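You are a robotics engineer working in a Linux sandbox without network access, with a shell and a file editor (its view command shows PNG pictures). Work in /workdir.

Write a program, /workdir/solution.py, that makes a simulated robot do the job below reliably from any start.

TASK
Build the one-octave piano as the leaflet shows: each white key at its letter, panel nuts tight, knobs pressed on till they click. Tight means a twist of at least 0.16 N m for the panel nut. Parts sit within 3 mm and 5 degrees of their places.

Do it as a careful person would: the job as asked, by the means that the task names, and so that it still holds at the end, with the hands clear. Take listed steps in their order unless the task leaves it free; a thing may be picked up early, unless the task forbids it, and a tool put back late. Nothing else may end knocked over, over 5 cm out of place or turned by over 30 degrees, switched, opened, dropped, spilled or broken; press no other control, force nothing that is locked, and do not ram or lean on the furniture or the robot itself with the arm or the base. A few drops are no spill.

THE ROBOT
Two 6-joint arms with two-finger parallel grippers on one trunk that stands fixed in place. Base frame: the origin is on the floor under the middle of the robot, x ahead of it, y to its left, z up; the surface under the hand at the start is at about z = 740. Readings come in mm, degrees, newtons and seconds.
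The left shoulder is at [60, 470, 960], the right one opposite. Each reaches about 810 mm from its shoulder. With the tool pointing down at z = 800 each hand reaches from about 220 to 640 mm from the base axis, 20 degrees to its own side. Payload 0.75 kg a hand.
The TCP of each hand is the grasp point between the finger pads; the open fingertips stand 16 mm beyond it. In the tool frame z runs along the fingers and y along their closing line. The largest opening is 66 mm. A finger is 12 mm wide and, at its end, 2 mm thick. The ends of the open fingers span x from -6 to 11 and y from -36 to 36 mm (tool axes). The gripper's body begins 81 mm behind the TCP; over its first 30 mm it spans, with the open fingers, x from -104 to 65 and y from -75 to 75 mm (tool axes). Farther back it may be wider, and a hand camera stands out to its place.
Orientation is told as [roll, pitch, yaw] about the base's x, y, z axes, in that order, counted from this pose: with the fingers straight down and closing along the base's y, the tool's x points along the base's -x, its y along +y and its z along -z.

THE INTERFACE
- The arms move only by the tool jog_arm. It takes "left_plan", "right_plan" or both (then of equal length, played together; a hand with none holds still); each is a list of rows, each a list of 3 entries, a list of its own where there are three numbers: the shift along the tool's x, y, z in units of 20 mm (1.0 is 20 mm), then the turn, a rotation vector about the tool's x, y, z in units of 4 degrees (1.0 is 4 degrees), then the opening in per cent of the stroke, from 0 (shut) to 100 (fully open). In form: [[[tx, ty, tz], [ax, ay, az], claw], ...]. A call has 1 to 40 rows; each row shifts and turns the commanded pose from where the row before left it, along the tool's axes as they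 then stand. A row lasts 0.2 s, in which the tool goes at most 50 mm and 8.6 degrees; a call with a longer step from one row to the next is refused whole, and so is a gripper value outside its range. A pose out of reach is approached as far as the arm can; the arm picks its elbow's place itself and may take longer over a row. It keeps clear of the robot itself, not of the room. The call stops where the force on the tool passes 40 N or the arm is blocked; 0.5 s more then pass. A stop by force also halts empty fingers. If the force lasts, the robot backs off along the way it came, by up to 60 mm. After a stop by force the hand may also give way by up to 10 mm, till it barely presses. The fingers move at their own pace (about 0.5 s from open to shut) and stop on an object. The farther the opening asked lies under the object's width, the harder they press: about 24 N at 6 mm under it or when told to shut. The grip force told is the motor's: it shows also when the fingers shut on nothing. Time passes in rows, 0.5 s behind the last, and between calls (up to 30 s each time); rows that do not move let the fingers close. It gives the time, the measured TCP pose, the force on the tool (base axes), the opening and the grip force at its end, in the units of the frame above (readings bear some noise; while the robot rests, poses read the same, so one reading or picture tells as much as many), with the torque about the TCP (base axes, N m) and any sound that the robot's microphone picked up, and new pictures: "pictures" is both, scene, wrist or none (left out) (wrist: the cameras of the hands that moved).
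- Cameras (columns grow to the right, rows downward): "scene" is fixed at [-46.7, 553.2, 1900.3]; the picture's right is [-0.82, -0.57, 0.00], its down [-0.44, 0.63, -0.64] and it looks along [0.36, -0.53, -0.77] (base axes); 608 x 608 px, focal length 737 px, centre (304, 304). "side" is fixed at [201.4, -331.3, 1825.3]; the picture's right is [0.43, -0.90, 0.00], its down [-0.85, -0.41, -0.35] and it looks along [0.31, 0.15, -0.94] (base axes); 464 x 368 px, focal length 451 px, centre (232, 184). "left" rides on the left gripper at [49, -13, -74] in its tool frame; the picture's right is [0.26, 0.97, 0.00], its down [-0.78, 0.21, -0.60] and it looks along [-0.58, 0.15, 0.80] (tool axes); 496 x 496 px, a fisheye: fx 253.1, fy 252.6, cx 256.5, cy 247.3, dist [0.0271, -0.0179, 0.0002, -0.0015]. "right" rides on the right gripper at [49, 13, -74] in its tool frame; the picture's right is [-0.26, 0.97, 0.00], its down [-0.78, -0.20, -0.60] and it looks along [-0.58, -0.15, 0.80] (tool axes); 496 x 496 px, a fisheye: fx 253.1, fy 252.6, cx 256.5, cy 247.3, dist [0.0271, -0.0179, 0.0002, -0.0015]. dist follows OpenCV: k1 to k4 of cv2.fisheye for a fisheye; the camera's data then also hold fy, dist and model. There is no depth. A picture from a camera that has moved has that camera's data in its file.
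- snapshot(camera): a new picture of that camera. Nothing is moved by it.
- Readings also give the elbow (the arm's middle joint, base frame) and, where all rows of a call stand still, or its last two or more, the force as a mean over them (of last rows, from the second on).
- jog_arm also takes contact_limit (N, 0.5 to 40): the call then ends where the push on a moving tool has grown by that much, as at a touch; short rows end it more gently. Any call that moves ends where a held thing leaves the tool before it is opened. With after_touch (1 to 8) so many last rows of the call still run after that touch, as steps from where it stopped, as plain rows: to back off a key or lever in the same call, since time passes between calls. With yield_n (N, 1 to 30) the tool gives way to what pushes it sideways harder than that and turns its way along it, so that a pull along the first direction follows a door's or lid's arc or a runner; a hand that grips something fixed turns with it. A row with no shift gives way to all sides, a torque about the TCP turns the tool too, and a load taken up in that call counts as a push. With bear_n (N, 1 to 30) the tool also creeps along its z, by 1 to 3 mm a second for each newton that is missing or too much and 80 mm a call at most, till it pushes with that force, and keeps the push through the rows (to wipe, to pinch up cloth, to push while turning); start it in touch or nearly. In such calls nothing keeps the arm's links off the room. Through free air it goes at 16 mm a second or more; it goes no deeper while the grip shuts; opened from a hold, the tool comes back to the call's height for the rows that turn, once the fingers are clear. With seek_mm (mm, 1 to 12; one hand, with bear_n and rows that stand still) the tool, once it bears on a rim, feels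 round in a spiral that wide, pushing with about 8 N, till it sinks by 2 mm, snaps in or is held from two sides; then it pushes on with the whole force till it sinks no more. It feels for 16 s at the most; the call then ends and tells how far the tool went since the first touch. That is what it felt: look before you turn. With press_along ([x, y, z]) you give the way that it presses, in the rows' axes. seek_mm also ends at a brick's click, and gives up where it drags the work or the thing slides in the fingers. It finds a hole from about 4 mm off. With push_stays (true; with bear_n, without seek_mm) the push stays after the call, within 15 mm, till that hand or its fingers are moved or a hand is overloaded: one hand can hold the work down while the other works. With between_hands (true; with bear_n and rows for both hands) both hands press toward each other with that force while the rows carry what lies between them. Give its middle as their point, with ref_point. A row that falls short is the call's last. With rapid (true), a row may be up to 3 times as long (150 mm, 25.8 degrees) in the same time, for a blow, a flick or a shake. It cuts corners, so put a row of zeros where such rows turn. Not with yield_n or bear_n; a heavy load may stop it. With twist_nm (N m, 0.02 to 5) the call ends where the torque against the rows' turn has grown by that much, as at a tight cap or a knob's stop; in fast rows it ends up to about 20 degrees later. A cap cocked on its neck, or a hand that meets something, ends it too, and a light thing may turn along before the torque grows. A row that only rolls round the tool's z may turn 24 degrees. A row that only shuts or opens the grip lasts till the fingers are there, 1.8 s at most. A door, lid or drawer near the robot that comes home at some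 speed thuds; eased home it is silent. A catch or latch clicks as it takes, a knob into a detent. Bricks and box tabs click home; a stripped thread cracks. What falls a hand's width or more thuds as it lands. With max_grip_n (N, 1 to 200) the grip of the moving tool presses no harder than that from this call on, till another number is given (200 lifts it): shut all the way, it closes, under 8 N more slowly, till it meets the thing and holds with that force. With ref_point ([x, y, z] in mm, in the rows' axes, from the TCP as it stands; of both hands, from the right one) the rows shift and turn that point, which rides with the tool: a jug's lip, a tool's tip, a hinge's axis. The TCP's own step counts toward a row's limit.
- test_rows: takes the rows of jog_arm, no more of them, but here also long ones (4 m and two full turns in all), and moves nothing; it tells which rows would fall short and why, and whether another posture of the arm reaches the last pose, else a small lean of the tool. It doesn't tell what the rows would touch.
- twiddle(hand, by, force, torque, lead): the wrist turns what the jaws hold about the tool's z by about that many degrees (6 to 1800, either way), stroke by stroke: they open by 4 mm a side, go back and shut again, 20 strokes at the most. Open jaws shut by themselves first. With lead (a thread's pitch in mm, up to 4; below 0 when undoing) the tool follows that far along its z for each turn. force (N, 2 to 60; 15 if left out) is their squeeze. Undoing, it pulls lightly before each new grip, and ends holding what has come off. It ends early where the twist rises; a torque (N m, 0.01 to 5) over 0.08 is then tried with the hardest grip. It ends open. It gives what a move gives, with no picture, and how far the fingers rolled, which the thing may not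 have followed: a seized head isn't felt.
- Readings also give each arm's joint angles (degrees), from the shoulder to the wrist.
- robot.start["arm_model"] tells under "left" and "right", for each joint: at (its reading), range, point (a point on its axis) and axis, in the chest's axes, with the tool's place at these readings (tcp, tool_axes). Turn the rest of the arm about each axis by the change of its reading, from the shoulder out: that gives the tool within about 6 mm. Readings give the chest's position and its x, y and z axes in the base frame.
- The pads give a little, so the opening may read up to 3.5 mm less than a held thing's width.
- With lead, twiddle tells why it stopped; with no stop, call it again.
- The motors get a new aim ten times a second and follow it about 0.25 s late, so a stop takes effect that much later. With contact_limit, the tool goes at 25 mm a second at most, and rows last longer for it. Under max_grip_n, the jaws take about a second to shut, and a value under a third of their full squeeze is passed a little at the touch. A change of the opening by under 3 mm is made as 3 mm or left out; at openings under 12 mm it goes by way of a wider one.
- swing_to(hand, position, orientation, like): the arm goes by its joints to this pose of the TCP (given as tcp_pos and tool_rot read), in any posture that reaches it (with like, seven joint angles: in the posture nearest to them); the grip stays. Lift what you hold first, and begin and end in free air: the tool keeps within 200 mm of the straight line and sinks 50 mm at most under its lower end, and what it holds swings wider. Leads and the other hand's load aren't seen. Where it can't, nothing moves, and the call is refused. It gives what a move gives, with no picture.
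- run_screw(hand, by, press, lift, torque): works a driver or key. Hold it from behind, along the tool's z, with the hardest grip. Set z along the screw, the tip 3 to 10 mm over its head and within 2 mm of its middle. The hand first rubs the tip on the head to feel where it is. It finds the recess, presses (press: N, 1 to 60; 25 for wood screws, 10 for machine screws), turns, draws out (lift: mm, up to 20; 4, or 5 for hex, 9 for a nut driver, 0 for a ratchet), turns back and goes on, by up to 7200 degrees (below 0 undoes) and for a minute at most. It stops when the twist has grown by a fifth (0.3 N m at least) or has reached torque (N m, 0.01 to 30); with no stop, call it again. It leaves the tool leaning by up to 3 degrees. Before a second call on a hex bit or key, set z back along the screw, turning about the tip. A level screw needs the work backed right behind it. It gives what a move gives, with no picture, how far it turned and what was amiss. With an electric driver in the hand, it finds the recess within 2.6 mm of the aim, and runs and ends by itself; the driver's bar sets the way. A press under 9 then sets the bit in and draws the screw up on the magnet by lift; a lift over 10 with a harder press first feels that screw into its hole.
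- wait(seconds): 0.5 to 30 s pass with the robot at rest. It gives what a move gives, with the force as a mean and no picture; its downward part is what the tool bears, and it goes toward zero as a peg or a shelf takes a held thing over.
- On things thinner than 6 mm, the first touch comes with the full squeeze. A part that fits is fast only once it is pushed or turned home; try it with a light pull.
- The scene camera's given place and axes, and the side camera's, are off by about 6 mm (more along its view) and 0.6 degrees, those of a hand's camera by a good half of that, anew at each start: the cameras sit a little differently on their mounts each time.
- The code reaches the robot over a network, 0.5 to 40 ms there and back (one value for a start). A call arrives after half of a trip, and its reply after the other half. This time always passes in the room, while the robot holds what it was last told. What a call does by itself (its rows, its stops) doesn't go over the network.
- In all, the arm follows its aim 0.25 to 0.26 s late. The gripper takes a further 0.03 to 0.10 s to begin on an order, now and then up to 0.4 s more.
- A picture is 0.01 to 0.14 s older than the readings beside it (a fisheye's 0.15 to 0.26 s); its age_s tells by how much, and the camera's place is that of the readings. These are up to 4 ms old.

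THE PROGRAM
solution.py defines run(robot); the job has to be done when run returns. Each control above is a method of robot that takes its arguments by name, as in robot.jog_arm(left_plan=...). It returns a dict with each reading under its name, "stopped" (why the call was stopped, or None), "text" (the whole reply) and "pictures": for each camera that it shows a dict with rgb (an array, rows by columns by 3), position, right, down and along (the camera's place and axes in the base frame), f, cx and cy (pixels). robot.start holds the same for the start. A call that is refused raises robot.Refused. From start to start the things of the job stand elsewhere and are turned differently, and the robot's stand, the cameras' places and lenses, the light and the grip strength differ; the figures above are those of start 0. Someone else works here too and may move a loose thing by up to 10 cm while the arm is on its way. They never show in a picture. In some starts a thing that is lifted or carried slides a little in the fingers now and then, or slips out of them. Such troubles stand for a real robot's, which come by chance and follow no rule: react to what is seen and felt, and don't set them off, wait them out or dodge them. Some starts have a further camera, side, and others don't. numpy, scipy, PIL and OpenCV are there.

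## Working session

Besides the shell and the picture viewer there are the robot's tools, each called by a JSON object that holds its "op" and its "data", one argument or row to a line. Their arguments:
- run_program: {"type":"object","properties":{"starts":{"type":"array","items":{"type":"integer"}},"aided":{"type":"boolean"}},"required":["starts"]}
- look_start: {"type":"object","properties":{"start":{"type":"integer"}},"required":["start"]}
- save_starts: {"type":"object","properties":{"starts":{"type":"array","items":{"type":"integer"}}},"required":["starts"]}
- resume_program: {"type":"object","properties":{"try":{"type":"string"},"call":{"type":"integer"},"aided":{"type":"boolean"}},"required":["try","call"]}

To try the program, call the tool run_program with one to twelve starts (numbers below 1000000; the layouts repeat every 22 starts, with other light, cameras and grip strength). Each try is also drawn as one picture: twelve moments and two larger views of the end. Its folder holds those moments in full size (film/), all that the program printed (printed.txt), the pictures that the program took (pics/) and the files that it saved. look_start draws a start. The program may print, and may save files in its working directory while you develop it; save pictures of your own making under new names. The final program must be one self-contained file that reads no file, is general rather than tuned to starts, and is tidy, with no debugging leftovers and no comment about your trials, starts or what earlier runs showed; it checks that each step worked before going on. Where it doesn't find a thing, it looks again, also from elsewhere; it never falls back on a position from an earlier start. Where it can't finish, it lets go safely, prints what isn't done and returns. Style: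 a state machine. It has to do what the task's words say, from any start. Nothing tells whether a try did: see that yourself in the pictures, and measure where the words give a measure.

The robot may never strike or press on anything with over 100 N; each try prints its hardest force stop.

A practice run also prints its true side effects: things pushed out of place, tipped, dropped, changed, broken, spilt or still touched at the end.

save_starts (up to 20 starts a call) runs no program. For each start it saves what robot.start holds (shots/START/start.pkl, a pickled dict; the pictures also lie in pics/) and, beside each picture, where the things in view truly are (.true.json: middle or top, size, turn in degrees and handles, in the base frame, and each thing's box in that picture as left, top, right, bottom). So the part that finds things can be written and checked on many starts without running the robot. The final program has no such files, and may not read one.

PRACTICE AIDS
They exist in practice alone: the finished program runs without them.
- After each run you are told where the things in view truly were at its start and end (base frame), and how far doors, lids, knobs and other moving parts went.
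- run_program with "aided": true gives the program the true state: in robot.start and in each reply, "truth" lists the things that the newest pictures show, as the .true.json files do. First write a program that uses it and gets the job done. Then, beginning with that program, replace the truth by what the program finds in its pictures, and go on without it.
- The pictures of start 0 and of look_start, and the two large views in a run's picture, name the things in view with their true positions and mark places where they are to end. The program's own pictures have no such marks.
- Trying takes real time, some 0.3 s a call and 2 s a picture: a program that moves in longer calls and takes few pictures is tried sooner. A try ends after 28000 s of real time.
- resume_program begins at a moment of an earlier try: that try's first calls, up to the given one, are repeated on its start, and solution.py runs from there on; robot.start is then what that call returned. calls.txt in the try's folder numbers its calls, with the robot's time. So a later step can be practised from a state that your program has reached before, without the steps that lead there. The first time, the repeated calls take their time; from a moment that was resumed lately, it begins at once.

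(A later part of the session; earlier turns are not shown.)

```bash
cd /workdir; cat lib/70_job.py src/dev.py tools/build.sh tools/mock.py tools/a1.py tools/dl.py
```

```text
# ---------------------------------------------------------------- the job

State = enum.Enum('State', 'SURVEY CHOOSE FIND PULL PICK SET_DOWN FIT SCREW PRESS CHECK RECOVER FINISH')
PARK = dict(left=shift(300, 400, 950) @ DOWN, right=shift(330, -400, 950) @ DOWN)
VIEWPOINTS = dict(right=((380, -170), (490, -200), (540, -340), (560, -480), (370, -480), (290, -340), (280, -150)),
                  left=((380, 70), (490, 110), (590, 210), (450, 250), (310, 230), (280, 60)))
FIT_HEIGHTS = dict(board=(22, 9), white=(29, 15), black=(29, 15), panel=(30, 22))
FINGERTIPS = TIP + [(-25, 0, 0), (25, 0, 0)]


class Job:
    """The state machine.  Each state is a method that does one step, checks it and names the next state."""

    def __init__(self, robot):
        self.world = World({side: inverse(side, Arm.reading(robot.start, side)) for side in SHOULDER})
        self.arms = {side: Arm(robot, self.world, side) for side in SHOULDER}
        self.planner = Planner(self.world)
        self.todo, self.state = list(LEAFLET), State.SURVEY
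        self.arm = self.thing = self.leg = self.tug = None
        self.count = Counter()

    def step(self):
        try:
            self.state = getattr(self, self.state.name.lower())()
        except Trouble as trouble:
            print(f'{self.todo[0].name}: {trouble}')
            self.state = State.RECOVER

    # ---- helpers

    @property
    def held(self):
        return self.thing if self.thing is not None and self.arm is not None and self.thing.parent is self.arm.hand else None

    def spent(self, what, limit):
        """Count one more attempt for the present part; True if that is one too many."""
        self.count[self.todo[0], what] += 1
        return self.count[self.todo[0], what] > limit

    def use(self, side):
        """Take this arm into use, with the other one out of its way."""
        if self.arm is not None and self.arm.side != side:
            self.travel(PARK[self.arm.side])
        self.arm = self.arms[side]
        return self.arm

    def travel(self, goal, picture=False):
        way = self.planner.way(self.arm.side, goal, self.arm.opening if self.held is None else self.arm.gap, self.held)
        if not self.arm.aim_known:
            self.arm.move(way[0], step=10, free=False)
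            self.arm.regain_aim()
        self.arm.move(*way, picture=picture)

    def look(self, focus=None):
        view = self.arm.view()
        view.hide_hand(self.arm.hand.mount, self.arm.gap)
        if self.held:
            self.world.loosen(self.held, (0.3, 0.1, 0.3, 0.1, 0.6, 0.1), inv(self.held.local) @ shift(*TIP))
        return self.world.look(self.arm.hand, view, focus)

    def viewpoint(self, side, place, yaw, height):
        return self.planner.within_reach(side, shift(*place, TABLE_Z + height) @ turn(2, yaw) @ DOWN)

    def come_down(self, thing, grip, opening):
        """Look at a thing from above and put the open fingers round it; False if it is not as planned."""
        arm, planned, part = self.arm, thing.pose, thing.part
        arm.opening = Arm.FULL_GAP
        self.travel(self.planner.hover(arm.side, planned @ grip.tool, arm.opening), picture=True)
        self.look(thing)
        if not thing.found or thing.part is not part or norm(apply(thing.pose, skin(part.shape)) - apply(planned, skin(part.shape))).max() > 12:
            return False
        goal, arm.opening = thing.pose @ grip.tool, opening
        above = raised(goal, min(26.0, part.shape.hi[2] + 4 - apply(grip.tool, TIP)[2]))
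        arm.move(frame(above[:3, :3], (*above[:2, 3], arm.pose[2, 3] - 4)), above, step=8)
        arm.settle(above, FINGERTIPS, 1.2)
        arm.move(goal, step=5)
        arm.settle(goal, FINGERTIPS, 1.2, 3)
        if arm.miss(goal, FINGERTIPS) > 3:
            raise Trouble(f'the fingers did not get down round the {part.name}')
        return True

    def shut(self, grip):
        self.arm.set_opening(0)
        if not grip.width - 4.5 < self.arm.gap < grip.span + 2.5:
            raise Trouble(f'the fingers shut to {self.arm.gap:.1f} mm')

    def let_go(self, parent, play):
        """Open the fingers a little and leave the held part where it is."""
        thing = self.held
        self.world.attach(thing, parent)
        self.arm.set_opening(self.leg.grip.width + play)
        self.arm.move(raised(self.arm.pose, 14), step=4, free=False)

    # ---- states

    def survey(self):
        """Look over the table with both hands, learning where each camera sits."""
        for arm in self.arms.values():
            arm.regain_aim()
        self.arms['left'].move(PARK['left'])
        for side, places in VIEWPOINTS.items():
            arm, shots = self.use(side), []
            before = self.world.save()
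            for place in places:
                arm.move(self.viewpoint(side, place, 0, 190), step=30, picture=True)
                shots.append((arm.hand.q, arm.view()))
            self.world.restore(before)
            arm.hand.mount = calibrate_mount([view for _, view in shots], inv(forward(side, shots[0][0])) @ shots[0][1].told, arm.gap)
            cameras = []
            for q, view in shots:
                self.world.moved(arm.hand, q)
                view.hide_hand(arm.hand.mount, arm.gap)
                self.world.look(arm.hand, view)
                cameras.append((view, arm.hand.camera))
            if side == 'right':
                self.world.find_wall(cameras[2:])
        return State.FIND

    def find(self):
        """Look from other places for whatever is missing."""
        for yaw, height in ((-60, 150), (60, 170), (0, 130)):
            for side in sorted(VIEWPOINTS, key=lambda s: s != self.arm.side):
                for place in VIEWPOINTS[side]:
                    if all(t.found for t in self.world.things):
                        self.world.note_fixtures()
                        return State.CHOOSE
                    self.use(side).opening = Arm.FULL_GAP
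                    self.travel(self.viewpoint(side, place, yaw, height), picture=True)
                    self.look()
        return State.FINISH

    def choose(self):
        """Decide what the next part needs: a search, a nearer case or a pick."""
        if not self.todo or self.spent('choice', 20):
            return State.FINISH
        part, world = self.todo[0], self.world
        self.thing = world.thing(part)
        if not (world.case.found and self.thing.found):
            return State.FIND
        stretch = self.planner.stretch(world.case.pose[None], self.todo if part is PANEL else [part])[0]
        if stretch > EASY_REACH + (50 if part is BOARD else 12) and self.thing.parent is None and not self.spent('pull', 6):
            self.tug = self.planner.pull(self.todo)
            if self.tug:
                return State.PULL
        self.leg = self.planner.leg(self.thing)
        return State.PICK if self.leg else State.FINISH

    def pull(self):
        """Draw the case toward the right arm by one of its walls."""
        arm, case = self.use('right'), self.world.case
        grip, opening, poses = self.tug
        planned = case.pose
        if not self.come_down(case, grip, opening):
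            return State.CHOOSE
        self.shut(grip)
        start, tip = case.pose, apply(arm.pose, TIP)
        arm.move(*[start @ inv(planned) @ T @ grip.tool for T in poses[:12]], step=7, free=False)
        arm.follow([frame((start @ inv(planned) @ poses[:12][-1] @ grip.tool)[:3, :3], arm.pose[:3, 3])], free=False)
        moved = (apply(arm.pose, TIP) - tip) * (1, 1, 0)
        arm.set_opening(opening)
        self.world.put(case, self.planner.slide(start, apply(grip.tool, TIP)[:2], yaw_of(frame(np.outer(moved, (1, 0, 0)))), norm(moved) / 28)[-1],
                       (5, 5, 0.05, 0.02, 0.02, 3))
        arm.move(raised(arm.pose, 20), step=6, free=False)
        arm.opening = Arm.FULL_GAP
        self.travel(self.viewpoint('right', case.pose[:2, 3] - (30, 20), 0, 130), picture=True)
        self.look(case)
        return State.CHOOSE

    def pick(self):
        """Take the part."""
        arm, thing, grip = self.use(self.leg.side), self.thing, self.leg.grip
        if not self.come_down(thing, grip, self.leg.opening):
            return State.CHOOSE
        self.shut(grip)
        askew = grip.span != grip.width
        seen = untwist(inv(arm.pose @ shift(*TIP)) @ thing.pose @ grip.tool @ shift(*TIP)) * (1, 0, 1, 0, 1, 0)
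        self.world.put(thing, arm.pose @ shift(*TIP) @ twist(seen) @ shift(*-TIP) @ inv(grip.held), np.zeros(6), arm.hand)
        self.world.loosen(thing, np.multiply((1, 0.4, 1, 1, 1.5, 1), 4 if askew else 1), grip.held @ shift(*TIP))
        arm.move(raised(arm.pose, 10), step=4, free=False)
        return State.FIT if self.leg.spot is None else State.SET_DOWN

    def set_down(self):
        """Lay the held part on a free spot of the table."""
        arm, thing, spot = self.arm, self.thing, self.leg.spot
        self.travel(raised(spot, 32) @ inv(thing.local), picture=True)
        self.look(thing)
        above = raised(spot, 5) @ inv(thing.local)
        arm.move(above, step=8)
        arm.settle(above, FINGERTIPS, 1.2, 3)
        arm.move(raised(above, -5.5), step=3, free=False)
        self.let_go(None, 9)
        self.world.put(thing, on_table(*thing.pose[:2, 3], yaw_of(thing.pose)), (1.5, 1.5, 0.05, 0.02, 0.02, 1.5))
        return State.CHOOSE

    def fit(self):
        """Line the held part up over its seat by sight and lower it."""
        arm, thing, case = self.arm, self.thing, self.world.case
        part = thing.part

        def goal(height):
            return case.pose @ raised(part.seat, height) @ inv(thing.local)

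        def ends():
            axis = np.argmax(part.shape.hi - part.shape.lo)
            return apply(thing.local, np.outer((-0.85, 0.85), np.eye(3)[axis]) * part.shape.hi)

        high, low = FIT_HEIGHTS[part.kind]
        self.travel(goal(high + 6), picture=True)
        self.look(thing)
        arm.move(goal(high), step=5)
        arm.settle(goal(high), ends(), 1.2)
        arm.move(goal(low), step=4, picture=True)
        self.look(thing)
        arm.settle(goal(low), ends(), 0.4, 10)
        drop = self.planner.seat_costs(thing, [self.leg.grip._replace(tool=inv(thing.local))])[1][0]
        for height in np.linspace(low, drop, int((low - drop) / 2.5) + 2)[1:]:
            arm.follow([goal(height)], free=False)
            self.trace(height, goal(height), ends())
        arm.stay(2, picture=True)
        self.look(thing)
        self.let_go(case, RELEASE)
        return State.CHECK

    def trace(self, *a):
        pass

    def check(self):
        """See that the part sits in its seat."""
        arm, thing, case = self.arm, self.thing, self.world.case
        self.world.put(thing, case.pose @ thing.part.seat, (1.2, 1.2, 2, 2, 2, 1.5), case)
        above = self.planner.hover('right', thing.pose @ self.leg.grip.held, Arm.FULL_GAP)
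        arm.move(raised(arm.pose, 10), step=8)
        arm.opening = Arm.FULL_GAP
        arm.move(above, picture=True)
        self.look(thing)
        self.trace('seated', untwist(inv(thing.part.seat) @ thing.local))
        self.todo.pop(0)
        return State.CHOOSE

    def recover(self):
        return State.FINISH

    def finish(self):
        if self.todo:
            print('Not done:', ', '.join(part.name for part in self.todo))


def run(robot):
    job = Job(robot)
    while job.state:
        job.step()


# ================================================================ development hooks
import pickle as _pickle, time as _time, os as _os, io as _io, traceback as _tb
np.set_printoptions(suppress=True, linewidth=200, precision=2)
def _table(robot):
    T = {k: v for k, v in globals().items() if isinstance(v, (type, Shape, Part)) and not k.startswith('_')}
    for p in [CASE, *LEAFLET]: T['part ' + p.name] = p; T['shape ' + p.name] = p.shape
    T['robot'] = robot
    return T
def _dump(obj, path, robot=None):
    ids = {id(v): k for k, v in _table(robot).items() if v is not None}
    class P(_pickle.Pickler):
        def persistent_id(self, o): return ids.get(id(o))
    with open(path, 'wb') as f: P(f).dump(obj)
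def _load(path, robot=None):
    T = _table(robot)
    class U(_pickle.Unpickler):
        def persistent_load(self, k): return T[k]
    return U(open(path, 'rb')).load()
class _Robot:
    def __init__(s, r): s.r, s.n, s.start, s.clock = r, 0, r.start, 0; s.Refused = r.Refused; s.truth = None; s.looks = 0
    def __getattr__(s, k):
        f = getattr(s.r, k)
        def g(**a):
            rep = f(**a); s.n += 1; s.clock = rep.get('clock', s.clock)
            if rep.get('truth'): s.truth = rep['truth']
            if rep.get('stopped') or k not in ('jog_arm', 'swing_to', 'snapshot') or set(a) - {'left_plan', 'right_plan', 'pictures', 'hand', 'position', 'orientation', 'like', 'camera'} or rep.get('sound'):
                _say('CALL', k, {x: y for x, y in a.items() if 'plan' not in x}, '\n      '.join(l for l in rep['text'].split('\n') if not l.startswith(('left_', 'chest', 'right_elbow', 'right_joint', 'clock', 'truth')))[:900])
            return rep
        return g
_R = None; _LOG = None; _MOVES = []
def _say(*a):
    print('[%d %.0fs]' % (_R.n, _R.clock), *a, file=_LOG, flush=True)
def _draw(view, scene):
    im = (255 * (np.clip(view.rgb[:, :, ::-1], 0, 255) / 255) ** .7).astype(np.uint8).copy()
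    if scene:
        pr = Probes(view, scene, range(len(scene)), 1, 4)
        if len(pr.uv):
            sh, w = pr.nearest(np.zeros(len(pr.uv)), 3.0); q = w / (pr.strength + 1e-9) * (1 + (sh / 1.8) ** 2) ** 2
            for uv, s, w, st in zip(pr.uv, sh, q, pr.strength):
                if st > 0.05:
                    cv2.circle(im, tuple(int(v) for v in np.round(uv * 8)), 4, (0, 255, 0) if w > .3 and abs(s) < .6 else (0, 255, 255) if w > .3 and abs(s) < 1.3 else (0, 0, 255) if w > .3 else (255, 0, 255), -1, cv2.LINE_AA, 3)
    return im
_look0, _view0, _send0, _follow0 = World.look, View.__init__, Arm.send, Arm.follow
def _view(self, data): _view0(self, data); self.data = data
def _look(self, hand, view, focus=None):
    _R.looks = getattr(_R, 'looks', 0) + 1; name = 'look/%04d_%03d' % (_R.n, _R.looks)
    _dump((self, hand, view.data, np.packbits(view.free), focus), name + '.pkl'); t0 = _time.process_time()
    was = {t: (t.found, t.part.name) for t in self.things}; p0 = hand.pose
    r = _look0(self, hand, view, focus)
    news = ['%s%s' % ('+' if t.found else '-', t.part.name) for t in self.things if t.found != was[t][0]] + ['%s=>%s' % (was[t][1], t.part.name) for t in self.things if t.found and was[t][0] and t.part.name != was[t][1]]
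    _say('look', name[5:], hand.side[0], '%.1fs' % (_time.process_time() - t0), 'jump %.1f' % norm(hand.pose[:3, 3] - p0[:3, 3]), 'case %.2f/%d' % (self.case.agreement, self.case.edges),
         '%s %.2f/%d' % (focus.part.name, focus.agreement, focus.edges) if focus else '', *news,
         'poor: ' + ','.join('%s %.2f/%d' % (t.part.name, t.agreement, t.edges) for t in self.things if t.found and t.edges > t.least_edges and t.agreement < .35))
    if focus is not None and focus.parent is hand:
        _say('   in hand', untwist(shift(*-TIP) @ focus.local @ _J.leg.grip.held @ shift(*TIP)), 'to seat', untwist(inv(self.case.pose @ focus.part.seat) @ focus.pose))
    return r
def _send(self, aims, picture=False, **o):
    q0 = self.hand.q; r = _send0(self, aims, picture, **o)
    _MOVES.append((_R.n, _R.clock, self.side, q0, inverse(self.side, np.array(aims)), self.hand.q, getattr(self, 'target', None), self.sag.copy(), self.friction.copy(), _J.state.name, self.reply[self.side + '_contact_force'], self.gap)); self.target = None
    return r
def _follow(self, poses, *a, **k):
    self.target = self.hand.readings_for(poses[-1]); return _follow0(self, poses, *a, **k)
def _trace(self, *a):
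    if not isinstance(a[0], str):
        h, goal, ends = a; R = self.world.case.pose[:3, :3]
        _say('   h %.1f' % h, ((apply(self.arm.pose, ends) - apply(goal, ends)) @ R).ravel(), np.array(self.arm.reply['right_contact_force']), self.arm.gap)
    else: _say('  ', *a)
_settle0 = Arm.settle
def _settle(self, goal, points, within, tries=6):
    n, m = _R.n, self.miss(goal, points); r = _settle0(self, goal, points, within, tries); _say('   settle %.1f -> %.2f in %d' % (m, self.miss(goal, points), _R.n - n)); return r
def run(robot):
    global _R, _LOG, _J
    World.look, View.__init__, Arm.send, Arm.follow, Job.trace, Arm.settle = _look, _view, _send, _follow, _trace, _settle
    _R = _Robot(robot); _LOG = open('log.txt', 'w'); _os.makedirs('look', exist_ok=True); _os.makedirs('state', exist_ok=True)
    if RESUME:
        _J, _R.n, _R.looks = _load(RESUME, _R)
    else: _J = Job(_R)
    job = _J; t0 = _time.time()
    try:
        while job.state:
            _dump((job, _R.n, getattr(_R, 'looks', 0)), 'state/%04d_%s.pkl' % (_R.n, job.state.name), _R)
            if STOP(job): break
            extra = ''
            if job.state is State.PICK:
                g = job.leg.grip; extra = '%s tip %s lean %.0f head %.0f span %.0f open %.0f %s' % (job.leg.side, apply(g.tool, TIP), math.degrees(math.asin(g.held[2, 0])) * -1, yaw_of(g.held), g.span, job.leg.opening, '' if job.leg.spot is None else job.leg.spot[:2, 3])
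            if job.state is State.PULL: extra = 'tip %s from %s %.0f to %s %.0f' % (apply(job.tug[0].tool, TIP), job.world.case.pose[:2, 3], yaw_of(job.world.case.pose), job.tug[2][-1][:2, 3], yaw_of(job.tug[2][-1]))
            if job.state is not State.CHOOSE: _say(job.state.name, job.todo[0].name if job.todo else '', extra)
            job.step()
    except Exception:
        _say(_tb.format_exc()); print(_tb.format_exc()[-600:])
    _say('end; real %.0f s, cpu %.0f s' % (_time.time() - t0, _time.process_time()))
    _pickle.dump(_MOVES, open('moves.pkl', 'wb'))
#!/bin/bash
# build.sh [STOP expr] [resume state file]
cd /workdir
{ cat lib/*.py; cat src/dev.py; echo "STOP = lambda job: ${1:-False}"; echo "RESUME = '${2:+/workdir/$2}'"; [ -n "$3" ] && cat $3; } > solution.py
python -c "import ast;ast.parse(open('solution.py').read())"
"""mock.py START [events]: runs solution.py on a kinematic mock in tmp/mock"""
import sys, os, json, glob, pickle, shutil
os.environ.setdefault('OPENBLAS_NUM_THREADS','1')
exec(compile(open('/workdir/solution.py').read(),'/workdir/solution.py','exec'))
exec(''.join(l for l in open('/workdir/tools/dl.py').read().split('from montage import montage')[1].split('def draw')[0]))
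exec(open('/workdir/tools/lay.py').read().split('\n',1)[1].split('def topmap')[0])
class Refused(Exception): pass
class Mock:
    Refused=Refused
    def __init__(s,n,events):
        st=pickle.load(open(f'/workdir/shots/{n}/start.pkl','rb')); s.st=st; s.rng=np.random.default_rng(n); s.events=events; s.n=0
        s.T={p:T for p,T in tworld(n)}; P=lambda x,y:min(norm(T[:2,3]-(x,y))-.8*p.shape.radius for p,T in s.T.items())
        for p in LEAFLET:
            while p not in s.T:
                x,y=s.rng.uniform(350,560),(s.rng.uniform(-540,-400) if p.kind!='green' else s.rng.uniform(150,280))
                if P(x,y)>p.shape.radius+5: s.T[p]=on_table(x,y,-90)
        s.cmd={h:Arm.reading(st,h) for h in SHOULDER}; s.q={h:inverse(h,s.cmd[h]) for h in SHOULDER}; s.gap=dict(left=66.,right=66.); s.held={}; s.inside={}; s.clock=0
        s.off={h:s.rng.normal(size=6)*JOINT_DOUBT*.6 for h in SHOULDER}
        s.mount={h:inv(s.cmd[h])@View(st['pictures'][h]).told for h in SHOULDER}; s.rays={}; s.start=s.reply([])
    def tool(s,h): return forward(h,s.q[h]+s.off[h])
    def pic(s,h):
        d=dict(s.st['pictures'][h]); v=View(d); cam=s.tool(h)@s.mount[h]
        if h not in s.rays: r,c=np.indices((496,496)); s.rays[h]=v.rays(np.dstack([c,r]).reshape(-1,2).astype(float))
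        scene=[(p.shape,inv(cam)@T) for p,T in s.T.items()]; _,t,f=render(scene,s.rays[h]); col,first=palette(scene)
        im=col[first[t]+f].reshape(496,496,3).astype(np.float32); v.hide_hand(s.mount[h],s.gap[h]); im[cv2.dilate(v.free,np.ones((7,7),np.uint8))==0]=25
        told=forward(h,s.q[h])@s.mount[h]; d.update(rgb=(cv2.GaussianBlur(im,(0,0),.8)+s.rng.normal(size=im.shape)*2).clip(0,255).astype(np.uint8),position=told[:3,3],right=told[:3,0],down=told[:3,1],along=told[:3,2]); return d
    def reply(s,pics,stopped=None,**k):
        r=dict(stopped=stopped,text='',clock=s.clock,pictures={h:s.pic(h) for h in pics},**k); s.n+=1
        for h in SHOULDER:
            T=forward(h,s.q[h]); r.update({h+'_tcp_pos':T[:3,3],h+'_tool_rot':Rotation.from_matrix((T@DOWN)[:3,:3]).as_euler('xyz',degrees=True),h+'_finger_gap':s.gap[h],h+'_contact_force':[0,0,0],h+'_ft_torque':[0,0,0],h+'_joint angles':[0]*7})
        for e in s.events.get(s.n,()): e(s)
        return r
    def go(s,h):
        a=inverse(h,s.cmd[h])-(0,-.7,-.3,0,-.1,0); f=np.array([.13,.6,.4,.12,.15,.1]); s.q[h]=np.clip(s.q[h],a-f,a+f)
        if h in s.held:
            p,L=s.held[h]; T=s.tool(h)@L; s.T[p]=on_table(*T[:2,3],yaw_of(T)) if p is CASE else T
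            for c,L in s.inside.items(): s.T[c]=s.T[CASE]@L
    def drop(s,h):
        p,_=s.held.pop(h); T=s.T[p]
        for o in LEAFLET:
            if p is not CASE and o.kind==p.kind and norm(untwist(inv(s.T[CASE]@o.seat)@T)[:2])<2: s.inside[p]=o.seat; s.T[p]=s.T[CASE]@o.seat; print('  mock: seated',p.name,'at',o.name,untwist(inv(s.T[p])@T)); return
        s.T[p]=on_table(*T[:2,3],yaw_of(T))
    def claw(s,h,g):
        if h in s.held:
            if g>s.gap[h]: s.drop(h); s.gap[h]=g
            return
        if g<1:
            ys=np.arange(-s.gap[h]/2,s.gap[h]/2,.2); X=apply(s.tool(h),np.c_[0*ys+3.7,ys,0*ys+13.5])
            for p,T in s.T.items():
                k=p.shape.distance(apply(inv(T),X))<0
                if k.any():
                    s.gap[h]=k.sum()*.2-1; s.inside.pop(p,None); s.held[h]=(p,shift(y=-ys[k].mean()*(p is not CASE))@inv(s.tool(h))@T); return
        s.gap[h]=g
    def jog_arm(s,left_plan=None,right_plan=None,pictures='none',**k):
        h,rows=('left',left_plan) if left_plan else ('right',right_plan); assert 1<=len(rows)<=40
        for t,a,c in rows:
            assert norm(np.array(t))<=2.5 and norm(np.array(a))*4<=8.6 and 0<=c<=100
            s.cmd[h]=s.cmd[h]@twist(np.r_[np.array(t)*20,np.array(a)*4]); s.go(h); s.claw(h,c*.66); s.clock+=.2
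        return s.reply([h] if pictures=='wrist' else [])
    def swing_to(s,hand,position,orientation,like):
        s.cmd[hand]=frame(Rotation.from_euler('xyz',orientation,degrees=True).as_matrix(),position)@DOWN; s.go(hand); return s.reply([])
    def snapshot(s,camera): return s.reply([camera])
n=int(sys.argv[1]); d=f'/workdir/tmp/mock{n}'; shutil.rmtree(d,ignore_errors=True); os.makedirs(d); os.chdir(d)
robot=Mock(n,eval(sys.argv[2]) if len(sys.argv)>2 else {}); calibrate_mount=lambda v,told,gap:told
run(robot)
exec(open('/workdir/tools/dl.py').read())
M=pickle.load(open(sys.argv[1]+'/moves.pkl','rb')); a,b=int(sys.argv[2]),int(sys.argv[3]); prev=None
for n,t,side,q0,A,q,tg,sag,fr,st,F,gap in M:
    if a<=n<=b and tg is not None:
        print(n,len(A),' | '.join('want%6.2f aim%6.2f got%6.2f lag%6.2f'%(tg[j]-q0[j],A[-1,j]-prev[j],q[j]-q0[j],A[-1,j]-q[j]) for j in map(int,sys.argv[4])))
    prev=A[-1]
print(q)
import glob, pickle, sys, time, json, os
os.environ.setdefault('OPENBLAS_NUM_THREADS','1')
_src=''.join(open(f).read() for f in sorted(glob.glob('/workdir/lib/*.py')))
open('/workdir/tmp/lib.py','w').write(_src)
exec(compile(_src,'/workdir/tmp/lib.py','exec'))
np.set_printoptions(suppress=True,linewidth=220,precision=2)
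sys.path.insert(0,'/workdir/tools')
from montage import montage
def truth(start):
    T={}
    for f in sorted(glob.glob(f'/workdir/shots/{start%22}/pics/*.true.json'),key=lambda f:'scene' not in f):
        for t in json.load(open(f))['things']: T.setdefault((t['name'],tuple(t['centre'])),t)
    return list(T.values())
def draw(view, scene, S=1, box=None, gamma=0.7, mask=True):
    im=(255*(np.clip(view.rgb[:,:,::-1],0,255)/255)**gamma).astype(np.uint8)
    im=cv2.resize(im,None,fx=S,fy=S,interpolation=cv2.INTER_CUBIC)
    if mask:
        m=cv2.resize(view.free,None,fx=S,fy=S,interpolation=cv2.INTER_NEAREST); cs,_=cv2.findContours(m,cv2.RETR_LIST,cv2.CHAIN_APPROX_NONE); cv2.drawContours(im,cs,-1,(255,120,0),1)
    if scene:
      pr=Probes(view,scene,range(len(scene)),1,4)
      if len(pr.uv):
        sh,w=pr.nearest(np.zeros(len(pr.uv)),3.0); q=w/(pr.strength+1e-9)*(1+(sh/1.8)**2)**2
        for uv,s,w,st in zip(pr.uv,sh,q,pr.strength):
            if st<0.05: continue
            c=(0,255,0) if (w>0.3 and abs(s)<0.6) else (0,255,255) if (w>.3 and abs(s)<1.3) else (0,0,255) if w>0.3 else (255,0,255)
            p=((uv+.5)*S-.5)
            cv2.circle(im,(int(round(p[0]*8)),int(round(p[1]*8))),4 if S<2 else 7,c,-1,cv2.LINE_AA,3)
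    if box is not None: im=im[int(box[1]*S):int(box[3]*S),int(box[0]*S):int(box[2]*S)]
    return im
```

```bash
cd /workdir; ls runs; cat runs/012_start0/log.txt | cut -c1-220 | head -150
```

```text
003_start0
004_start0
004_start1
005_start2
005_start4
005_start9
006_start2
006_start4
007_start4
008_start4
009_start1
009_start12
009_start17
009_start2
009_start4
009_start7
010_start0
010_start4
011_start4
012_start0
012_start4
[0 0s] SURVEY contact board 
[10 25s] look 0010_001 r 4.2s jump 13.6 case 0.70/398  +case +key F +key G +key D +key E +black key 1 +top panel poor: 
[10 25s] look 0010_002 r 2.2s jump 0.8 case 0.75/438  +wide key C +left nut +yellow knob key E=>key B poor: 
[10 25s] look 0010_003 r 1.9s jump 1.3 case 0.79/257  +key C +black key 2 +red knob poor: 
[10 25s] look 0010_004 r 1.2s jump 1.1 case 0.80/205  +black key 3 poor: 
[10 25s] look 0010_005 r 1.1s jump 0.8 case 0.00/0  +right nut poor: 
[10 25s] look 0010_006 r 1.0s jump 0.5 case 0.72/58  poor: 
[10 25s] look 0010_007 r 1.1s jump 0.1 case 0.69/363  poor: 
[17 58s] look 0017_008 l 2.1s jump 19.2 case 0.39/18  +contact board +key E +black key 4 +green knob poor: 
[17 58s] look 0017_009 l 1.0s jump 4.5 case 0.84/213  +black key 5 poor: wide key C 0.29/32
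[17 58s] look 0017_010 l 0.9s jump 2.7 case 0.67/250  +key A poor: 
[17 58s] look 0017_011 l 0.1s jump 1.4 case 0.81/90  poor: 
[17 58s] look 0017_012 l 0.1s jump 0.6 case 0.00/0  poor: 
[17 58s] look 0017_013 l 0.1s jump 0.7 case 0.53/64  poor: 
[17 58s] FIND contact board 
[17 58s] PICK contact board right tip [0.   8.9  4.29] lean -15 head 180 span 12 open 24 
[19 73s] look 0019_014 r 0.4s jump 0.6 case 0.69/276 contact board 0.89/255 poor: 
[21 76s]    settle 1.2 -> 1.04 in 1
[22 77s]    settle 1.2 -> 1.19 in 0
[24 80s] FIT contact board 
[25 84s] look 0025_015 r 0.2s jump 0.4 case 0.75/541 contact board 0.70/166 poor: 
[25 84s]    in hand [-1.09 -0.14  0.07  0.3   0.69  0.24] to seat [ 2.8   1.37 29.93  0.08  0.87 -0.33]
[26 85s]    settle 1.1 -> 1.11 in 0
[27 87s] look 0027_016 r 0.2s jump 0.3 case 0.68/445 contact board 0.64/173 poor: 
[27 87s]    in hand [-1.01 -0.13 -0.2   0.45  0.69  0.22] to seat [ 0.59 -1.53  7.19 -0.12  0.    0.23]
[37 96s]    settle 2.1 -> 1.73 in 10
[38 97s]    h 6.8 [-1.31  1.72  2.98 -1.31  1.76  2.66] [-7.2 -4.9  1.1] 12.1
[39 98s]    h 4.5 [ 0.44  0.39 -0.45  0.44  0.41 -1.08] [2.1 0.4 1.4] 12.1
[40 99s]    h 2.2 [ 1.45 -0.37 -2.32  1.45 -0.38 -1.53] [-0.4 -0.2  0.6] 12.1
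[41 100s]    h 0.0 [-0.32  0.94  0.03 -0.32  0.92  0.27] [-7.3 -4.8  1.5] 12.1
[42 101s] look 0042_017 r 0.2s jump 0.1 case 0.68/466 contact board 0.62/165 poor: 
[42 101s]    in hand [-1.05 -0.16 -0.11  0.53  0.79  0.28] to seat [-0.35  0.9  -0.11  0.19  0.07 -0.01]
[44 104s] CHECK contact board 
[46 108s] look 0046_018 r 0.3s jump 0.5 case 0.54/730 contact board 0.70/254 poor: 
[46 108s]    seated [-0.68  0.28 -1.24  0.17 -0.4   0.27]
[46 108s] PULL key C tip [ 25.  -79.9  13.2] from [ 577.52 -119.1 ] -91 to [ 486.52 -149.56] -91
[47 112s] look 0047_019 r 0.5s jump 0.3 case 0.68/360 case 0.68/360 poor: 
[51 117s]    settle 1.8 -> 1.00 in 3
[52 119s]    settle 0.6 -> 0.57 in 0
[58 134s] look 0058_020 r 0.3s jump 0.4 case 0.79/589 case 0.79/589 poor: 
[58 134s] PULL key C tip [ 25.  -79.9  13.2] from [ 515.53 -144.89] -91 to [ 487.29 -154.96] -90
[59 143s] look 0059_021 r 0.3s jump 0.7 case 0.68/604 case 0.68/604 poor: 
[65 150s]    settle 1.9 -> 0.81 in 5
[66 151s]    settle 0.5 -> 0.50 in 0
[72 166s] look 0072_022 r 0.3s jump 0.1 case 0.74/595 case 0.74/595 poor: 
[72 166s] PICK key C right tip [-4.72  3.    7.44] lean 5 head -90 span 13 open 25 
[73 170s] look 0073_023 r 0.5s jump 0.4 case 0.69/216 key C 0.88/126 poor: 
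[75 174s]    settle 2.8 -> 0.28 in 1
[79 178s]    settle 2.8 -> 2.17 in 3
[81 181s] FIT key C 
[82 187s] look 0082_024 r 0.4s jump 0.5 case 0.77/351 key C 0.67/94 poor: 
[82 187s]    in hand [1.27 0.02 0.12 0.28 0.26 0.31] to seat [ 1.67 -1.06 34.09 -0.41 -0.63 -0.42]
[87 192s]    settle 1.4 -> 0.44 in 4
[88 194s] look 0088_025 r 0.2s jump 0.1 case 0.75/345 key C 0.65/95 poor: 
[88 194s]    in hand [1.33 0.02 0.03 0.38 0.06 0.26] to seat [ 0.22  0.12 16.16  0.37 -0.06  0.2 ]
[98 204s]    settle 0.8 -> 1.24 in 10
[99 205s]    h 12.9 [-1.12  1.    2.47 -1.37  1.    3.01] [ 0.8  0.9 -0.9] 12.2
[100 206s]    h 10.7 [-2.09  1.1   0.61 -1.78  1.09  1.15] [-1.6 -0.2  0.4] 12.2
[101 207s]    h 8.6 [-2.3   0.99  4.   -1.84  0.98  4.15] [-6.2 -5.4 -0.8] 12.2
[102 208s]    h 6.4 [-2.53  1.43  3.08 -2.83  1.43  3.63] [0.5 0.8 3.6] 12.2
[103 209s]    h 4.3 [-1.77  0.84  1.97 -2.01  0.84  2.15] [-6.8 -5.8  3.2] 12.2
[104 210s]    h 2.1 [-1.45  1.32  3.42 -1.29  1.32  3.59] [-2.6 -1.6  5.1] 12.2
[105 210s]    h 0.0 [-1.54  1.47  5.04 -1.37  1.47  5.41] [-0.3  0.6 13.2] 12.2
[106 211s] look 0106_026 r 0.4s jump 0.5 case 0.74/360 key C 0.84/95 poor: 
[106 211s]    in hand [ 1.22 -0.09  0.38  0.7  -6.7  -0.13] to seat [-1.41  2.14  4.76  6.96 -0.22  0.23]
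[108 215s] CHECK key C 
[110 218s] look 0110_027 r 0.3s jump 0.3 case 0.73/589 key C 0.87/135 poor: 
[110 218s]    seated [-0.68  0.91 -1.18  0.11  0.18  0.22]
[110 218s] PICK key D right tip [0.   3.   4.71] lean 20 head -90 span 13 open 25 
[111 222s] look 0111_028 r 0.3s jump 0.6 case 0.66/186 key D 0.85/133 poor: 
[113 225s]    settle 1.7 -> 1.01 in 1
[117 229s]    settle 2.0 -> 2.83 in 3
[119 232s] FIT key D 
[120 237s] look 0120_029 r 0.3s jump 0.3 case 0.77/362 key D 0.76/97 poor: 
[120 237s]    in hand [-0.71  0.14 -2.3   0.22  0.29  0.07] to seat [-0.33 -0.39 31.89 -0.55 -0.41 -0.28]
[122 239s]    settle 1.6 -> 0.36 in 1
[123 241s] look 0123_030 r 0.2s jump 0.2 case 0.77/318 key D 0.76/96 poor: 
[123 241s]    in hand [-0.73  0.19 -2.35  0.2   0.16  0.04] to seat [-0.21 -0.34 13.77  0.07 -0.14  0.32]
[133 250s]    settle 0.9 -> 0.86 in 10
[134 251s]    h 12.9 [-0.15  0.47 -2.27 -0.55  0.47 -2.12] [0.4 0.7 0.9] 12.2
[135 252s]    h 10.7 [-0.85  0.27  1.36 -1.32  0.27  1.69] [-2.2 -3.4 -0.5] 12.2
[136 253s]    h 8.6 [-0.13  0.28 -1.07  0.5   0.28 -1.31] [-0.5  0.2  1.7] 12.2
[137 254s]    h 6.4 [-0.59  0.22  1.04 -0.51  0.21  1.4 ] [1.6 0.4 0.6] 12.2
[138 255s]    h 4.3 [ 0.42  0.29 -0.4   0.58  0.29 -0.4 ] [0.5 0.9 1.1] 12.2
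[139 256s]    h 2.1 [-1.    0.28  0.45 -0.59  0.28  0.23] [-4.1 -4.9  1. ] 12.2
[140 256s]    h 0.0 [-0.71  0.59 -0.03 -0.32  0.59  0.36] [ 4.4  5.6 -2.1] 12.2
[141 257s] look 0141_031 r 0.2s jump 0.2 case 0.73/283 key D 0.77/95 poor: 
[141 257s]    in hand [-0.76  0.17 -2.25  0.12 -0.22  0.04] to seat [-0.54  0.73 -0.05  0.55  0.21 -0.19]
[143 261s] CHECK key D 
[145 264s] look 0145_032 r 0.3s jump 0.4 case 0.75/540 key D 0.89/138 poor: 
[145 264s]    seated [-0.44  0.74 -0.96  0.15  0.37 -0.21]
[145 264s] PICK key E left tip [4.72 3.   4.29] lean 15 head -90 span 13 open 25 [390.  25.]
[147 276s] look 0147_033 l 0.5s jump 0.9 case 0.05/0 key E 0.87/132 poor: 
[151 282s]    settle 1.4 -> 0.40 in 3
[155 286s]    settle 2.1 -> 1.50 in 3
[157 289s] SET_DOWN key E 
[158 294s] look 0158_034 l 0.2s jump 1.3 case 0.60/219 key E 0.72/89 poor: 
[158 294s]    in hand [ 0.03  0.19 -1.27  0.28 -0.73  0.22] to seat [-146.76  -93.11    9.33    0.37   -0.5   -10.08]
[161 298s]    settle 2.9 -> 0.69 in 2
[164 303s] PICK key E right tip [ 4.72 16.    3.87] lean 10 head -90 span 13 open 25 
[166 315s] look 0166_035 r 0.2s jump 0.5 case 0.67/228 key E 0.85/136 poor: 
[173 322s]    settle 4.8 -> 0.55 in 6
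[176 326s]    settle 2.0 -> 1.01 in 2
[178 329s] FIT key E 
[179 333s] look 0179_036 r 0.5s jump 0.4 case 0.83/384 key E 0.74/91 poor: 
[179 333s]    in hand [-0.24  0.06 -1.65 -0.23 -0.12  0.21] to seat [ 0.34  1.73 36.23  0.47  0.47 -0.43]
[182 337s]    settle 3.4 -> 0.40 in 2
[183 339s] look 0183_037 r 0.2s jump 0.2 case 0.83/314 key E 0.76/93 poor: 
[183 339s]    in hand [-0.27  0.11 -1.73 -0.45 -0.2   0.24] to seat [ 0.23 -0.57 17.58  0.16  0.29 -0.03]
[193 348s]    settle 1.5 -> 1.23 in 10
[194 349s]    h 12.9 [-0.49 -0.5  -0.48 -0.5  -0.5  -0.76] [-2.3 -2.5  2.4] 11.7
[195 350s]    h 10.7 [-0.94  0.29  0.59 -0.59  0.29  0.7 ] [ 0.  -1.   2.7] 11.7
[196 351s]    h 8.6 [ 0.19  0.33 -1.32  0.44  0.33 -1.58] [-1.2 -1.   1.1] 11.7
[197 352s]    h 6.4 [-0.47  0.6   0.55 -0.44  0.6   0.68] [ 1.5  0.9 -3. ] 11.7
[198 353s]    h 4.3 [-0.49  1.04 -2.42 -0.23  1.04 -2.28] [ 0.2 -0.3  1.6] 11.7
[199 354s]    h 2.1 [-0.17  0.89 -0.13 -0.33  0.89 -0.18] [ 0.8 -1.  -2.8] 11.7
[200 354s]    h 0.0 [-0.61  1.01  0.01 -0.38  1.01 -0.04] [ 0.1 -1.3  2.1] 11.7
[201 355s] look 0201_038 r 0.2s jump 0.2 case 0.81/277 key E 0.78/94 poor: 
[201 355s]    in hand [-0.26  0.11 -1.74 -0.45 -0.4   0.25] to seat [-0.33  1.11 -0.2   0.12  0.03 -0.11]
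[203 359s] CHECK key E 
[205 362s] look 0205_039 r 0.3s jump 0.1 case 0.78/580 key E 0.88/142 poor: 
[205 362s]    seated [-0.42  0.99 -1.15  0.31  0.17 -0.15]
[205 362s] PICK key F right tip [-5.06  3.    7.44] lean 5 head -90 span 13 open 25 
[206 367s] look 0206_040 r 0.1s jump 1.0 case 0.62/260 key F 0.80/125 poor: 
[207 369s]    settle 0.9 -> 0.93 in 0
[210 372s]    settle 2.1 -> 0.46 in 2
[212 376s] FIT key F 
[213 380s] look 0213_041 r 0.3s jump 0.2 case 0.80/374 key F 0.67/96 poor: 
[213 380s]    in hand [-0.16  0.08 -1.28  0.09  0.34  0.67] to seat [-2.5   0.02 37.1  -0.23 -0.15 -0.57]
[215 383s]    settle 2.1 -> 1.06 in 1
[216 385s] look 0216_042 r 0.3s jump 0.2 case 0.76/371 key F 0.67/97 poor: 
[216 385s]    in hand [-0.15  0.07 -1.29 -0.05  0.03  0.58] to seat [ 2.78 -2.59 13.16 -0.15 -0.3   0.45]
[225 393s]    settle 4.2 -> 0.24 in 9
[226 394s]    h 12.8 [-0.25  0.11  0.68 -0.45  0.11  0.74] [-5.2 -4.7  0.7] 12.2
[227 395s]    h 10.5 [-0.4   0.62  0.78 -0.6   0.62  1.23] [1.5 0.5 1.2] 12.2
[228 396s]    h 8.2 [-0.22  0.69  1.47 -0.    0.69  1.54] [-4.8 -3.9 -0.4] 12.2
[229 397s]    h 6.0 [-0.46  0.9   0.47 -0.04  0.9   0.92] [ 0.3 -1.8  1. ] 12.2
[230 398s] look 0230_043 r 0.3s jump 0.1 case 0.78/388 key F 0.81/99 poor: 
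[230 398s]    in hand [-0.12  0.06 -1.23 -0.28 -0.22  0.48] to seat [-0.16  0.82  6.27  0.5   0.32 -0.03]
[232 402s] CHECK key F 
[234 404s] look 0234_044 r 0.3s jump 0.2 case 0.77/610 key F 0.79/134 poor: top panel 0.34/43
[234 404s]    seated [ 0.41  0.7  -1.55  0.76  0.14  0.31]
[234 404s] end; real 491 s, cpu 37 s
```

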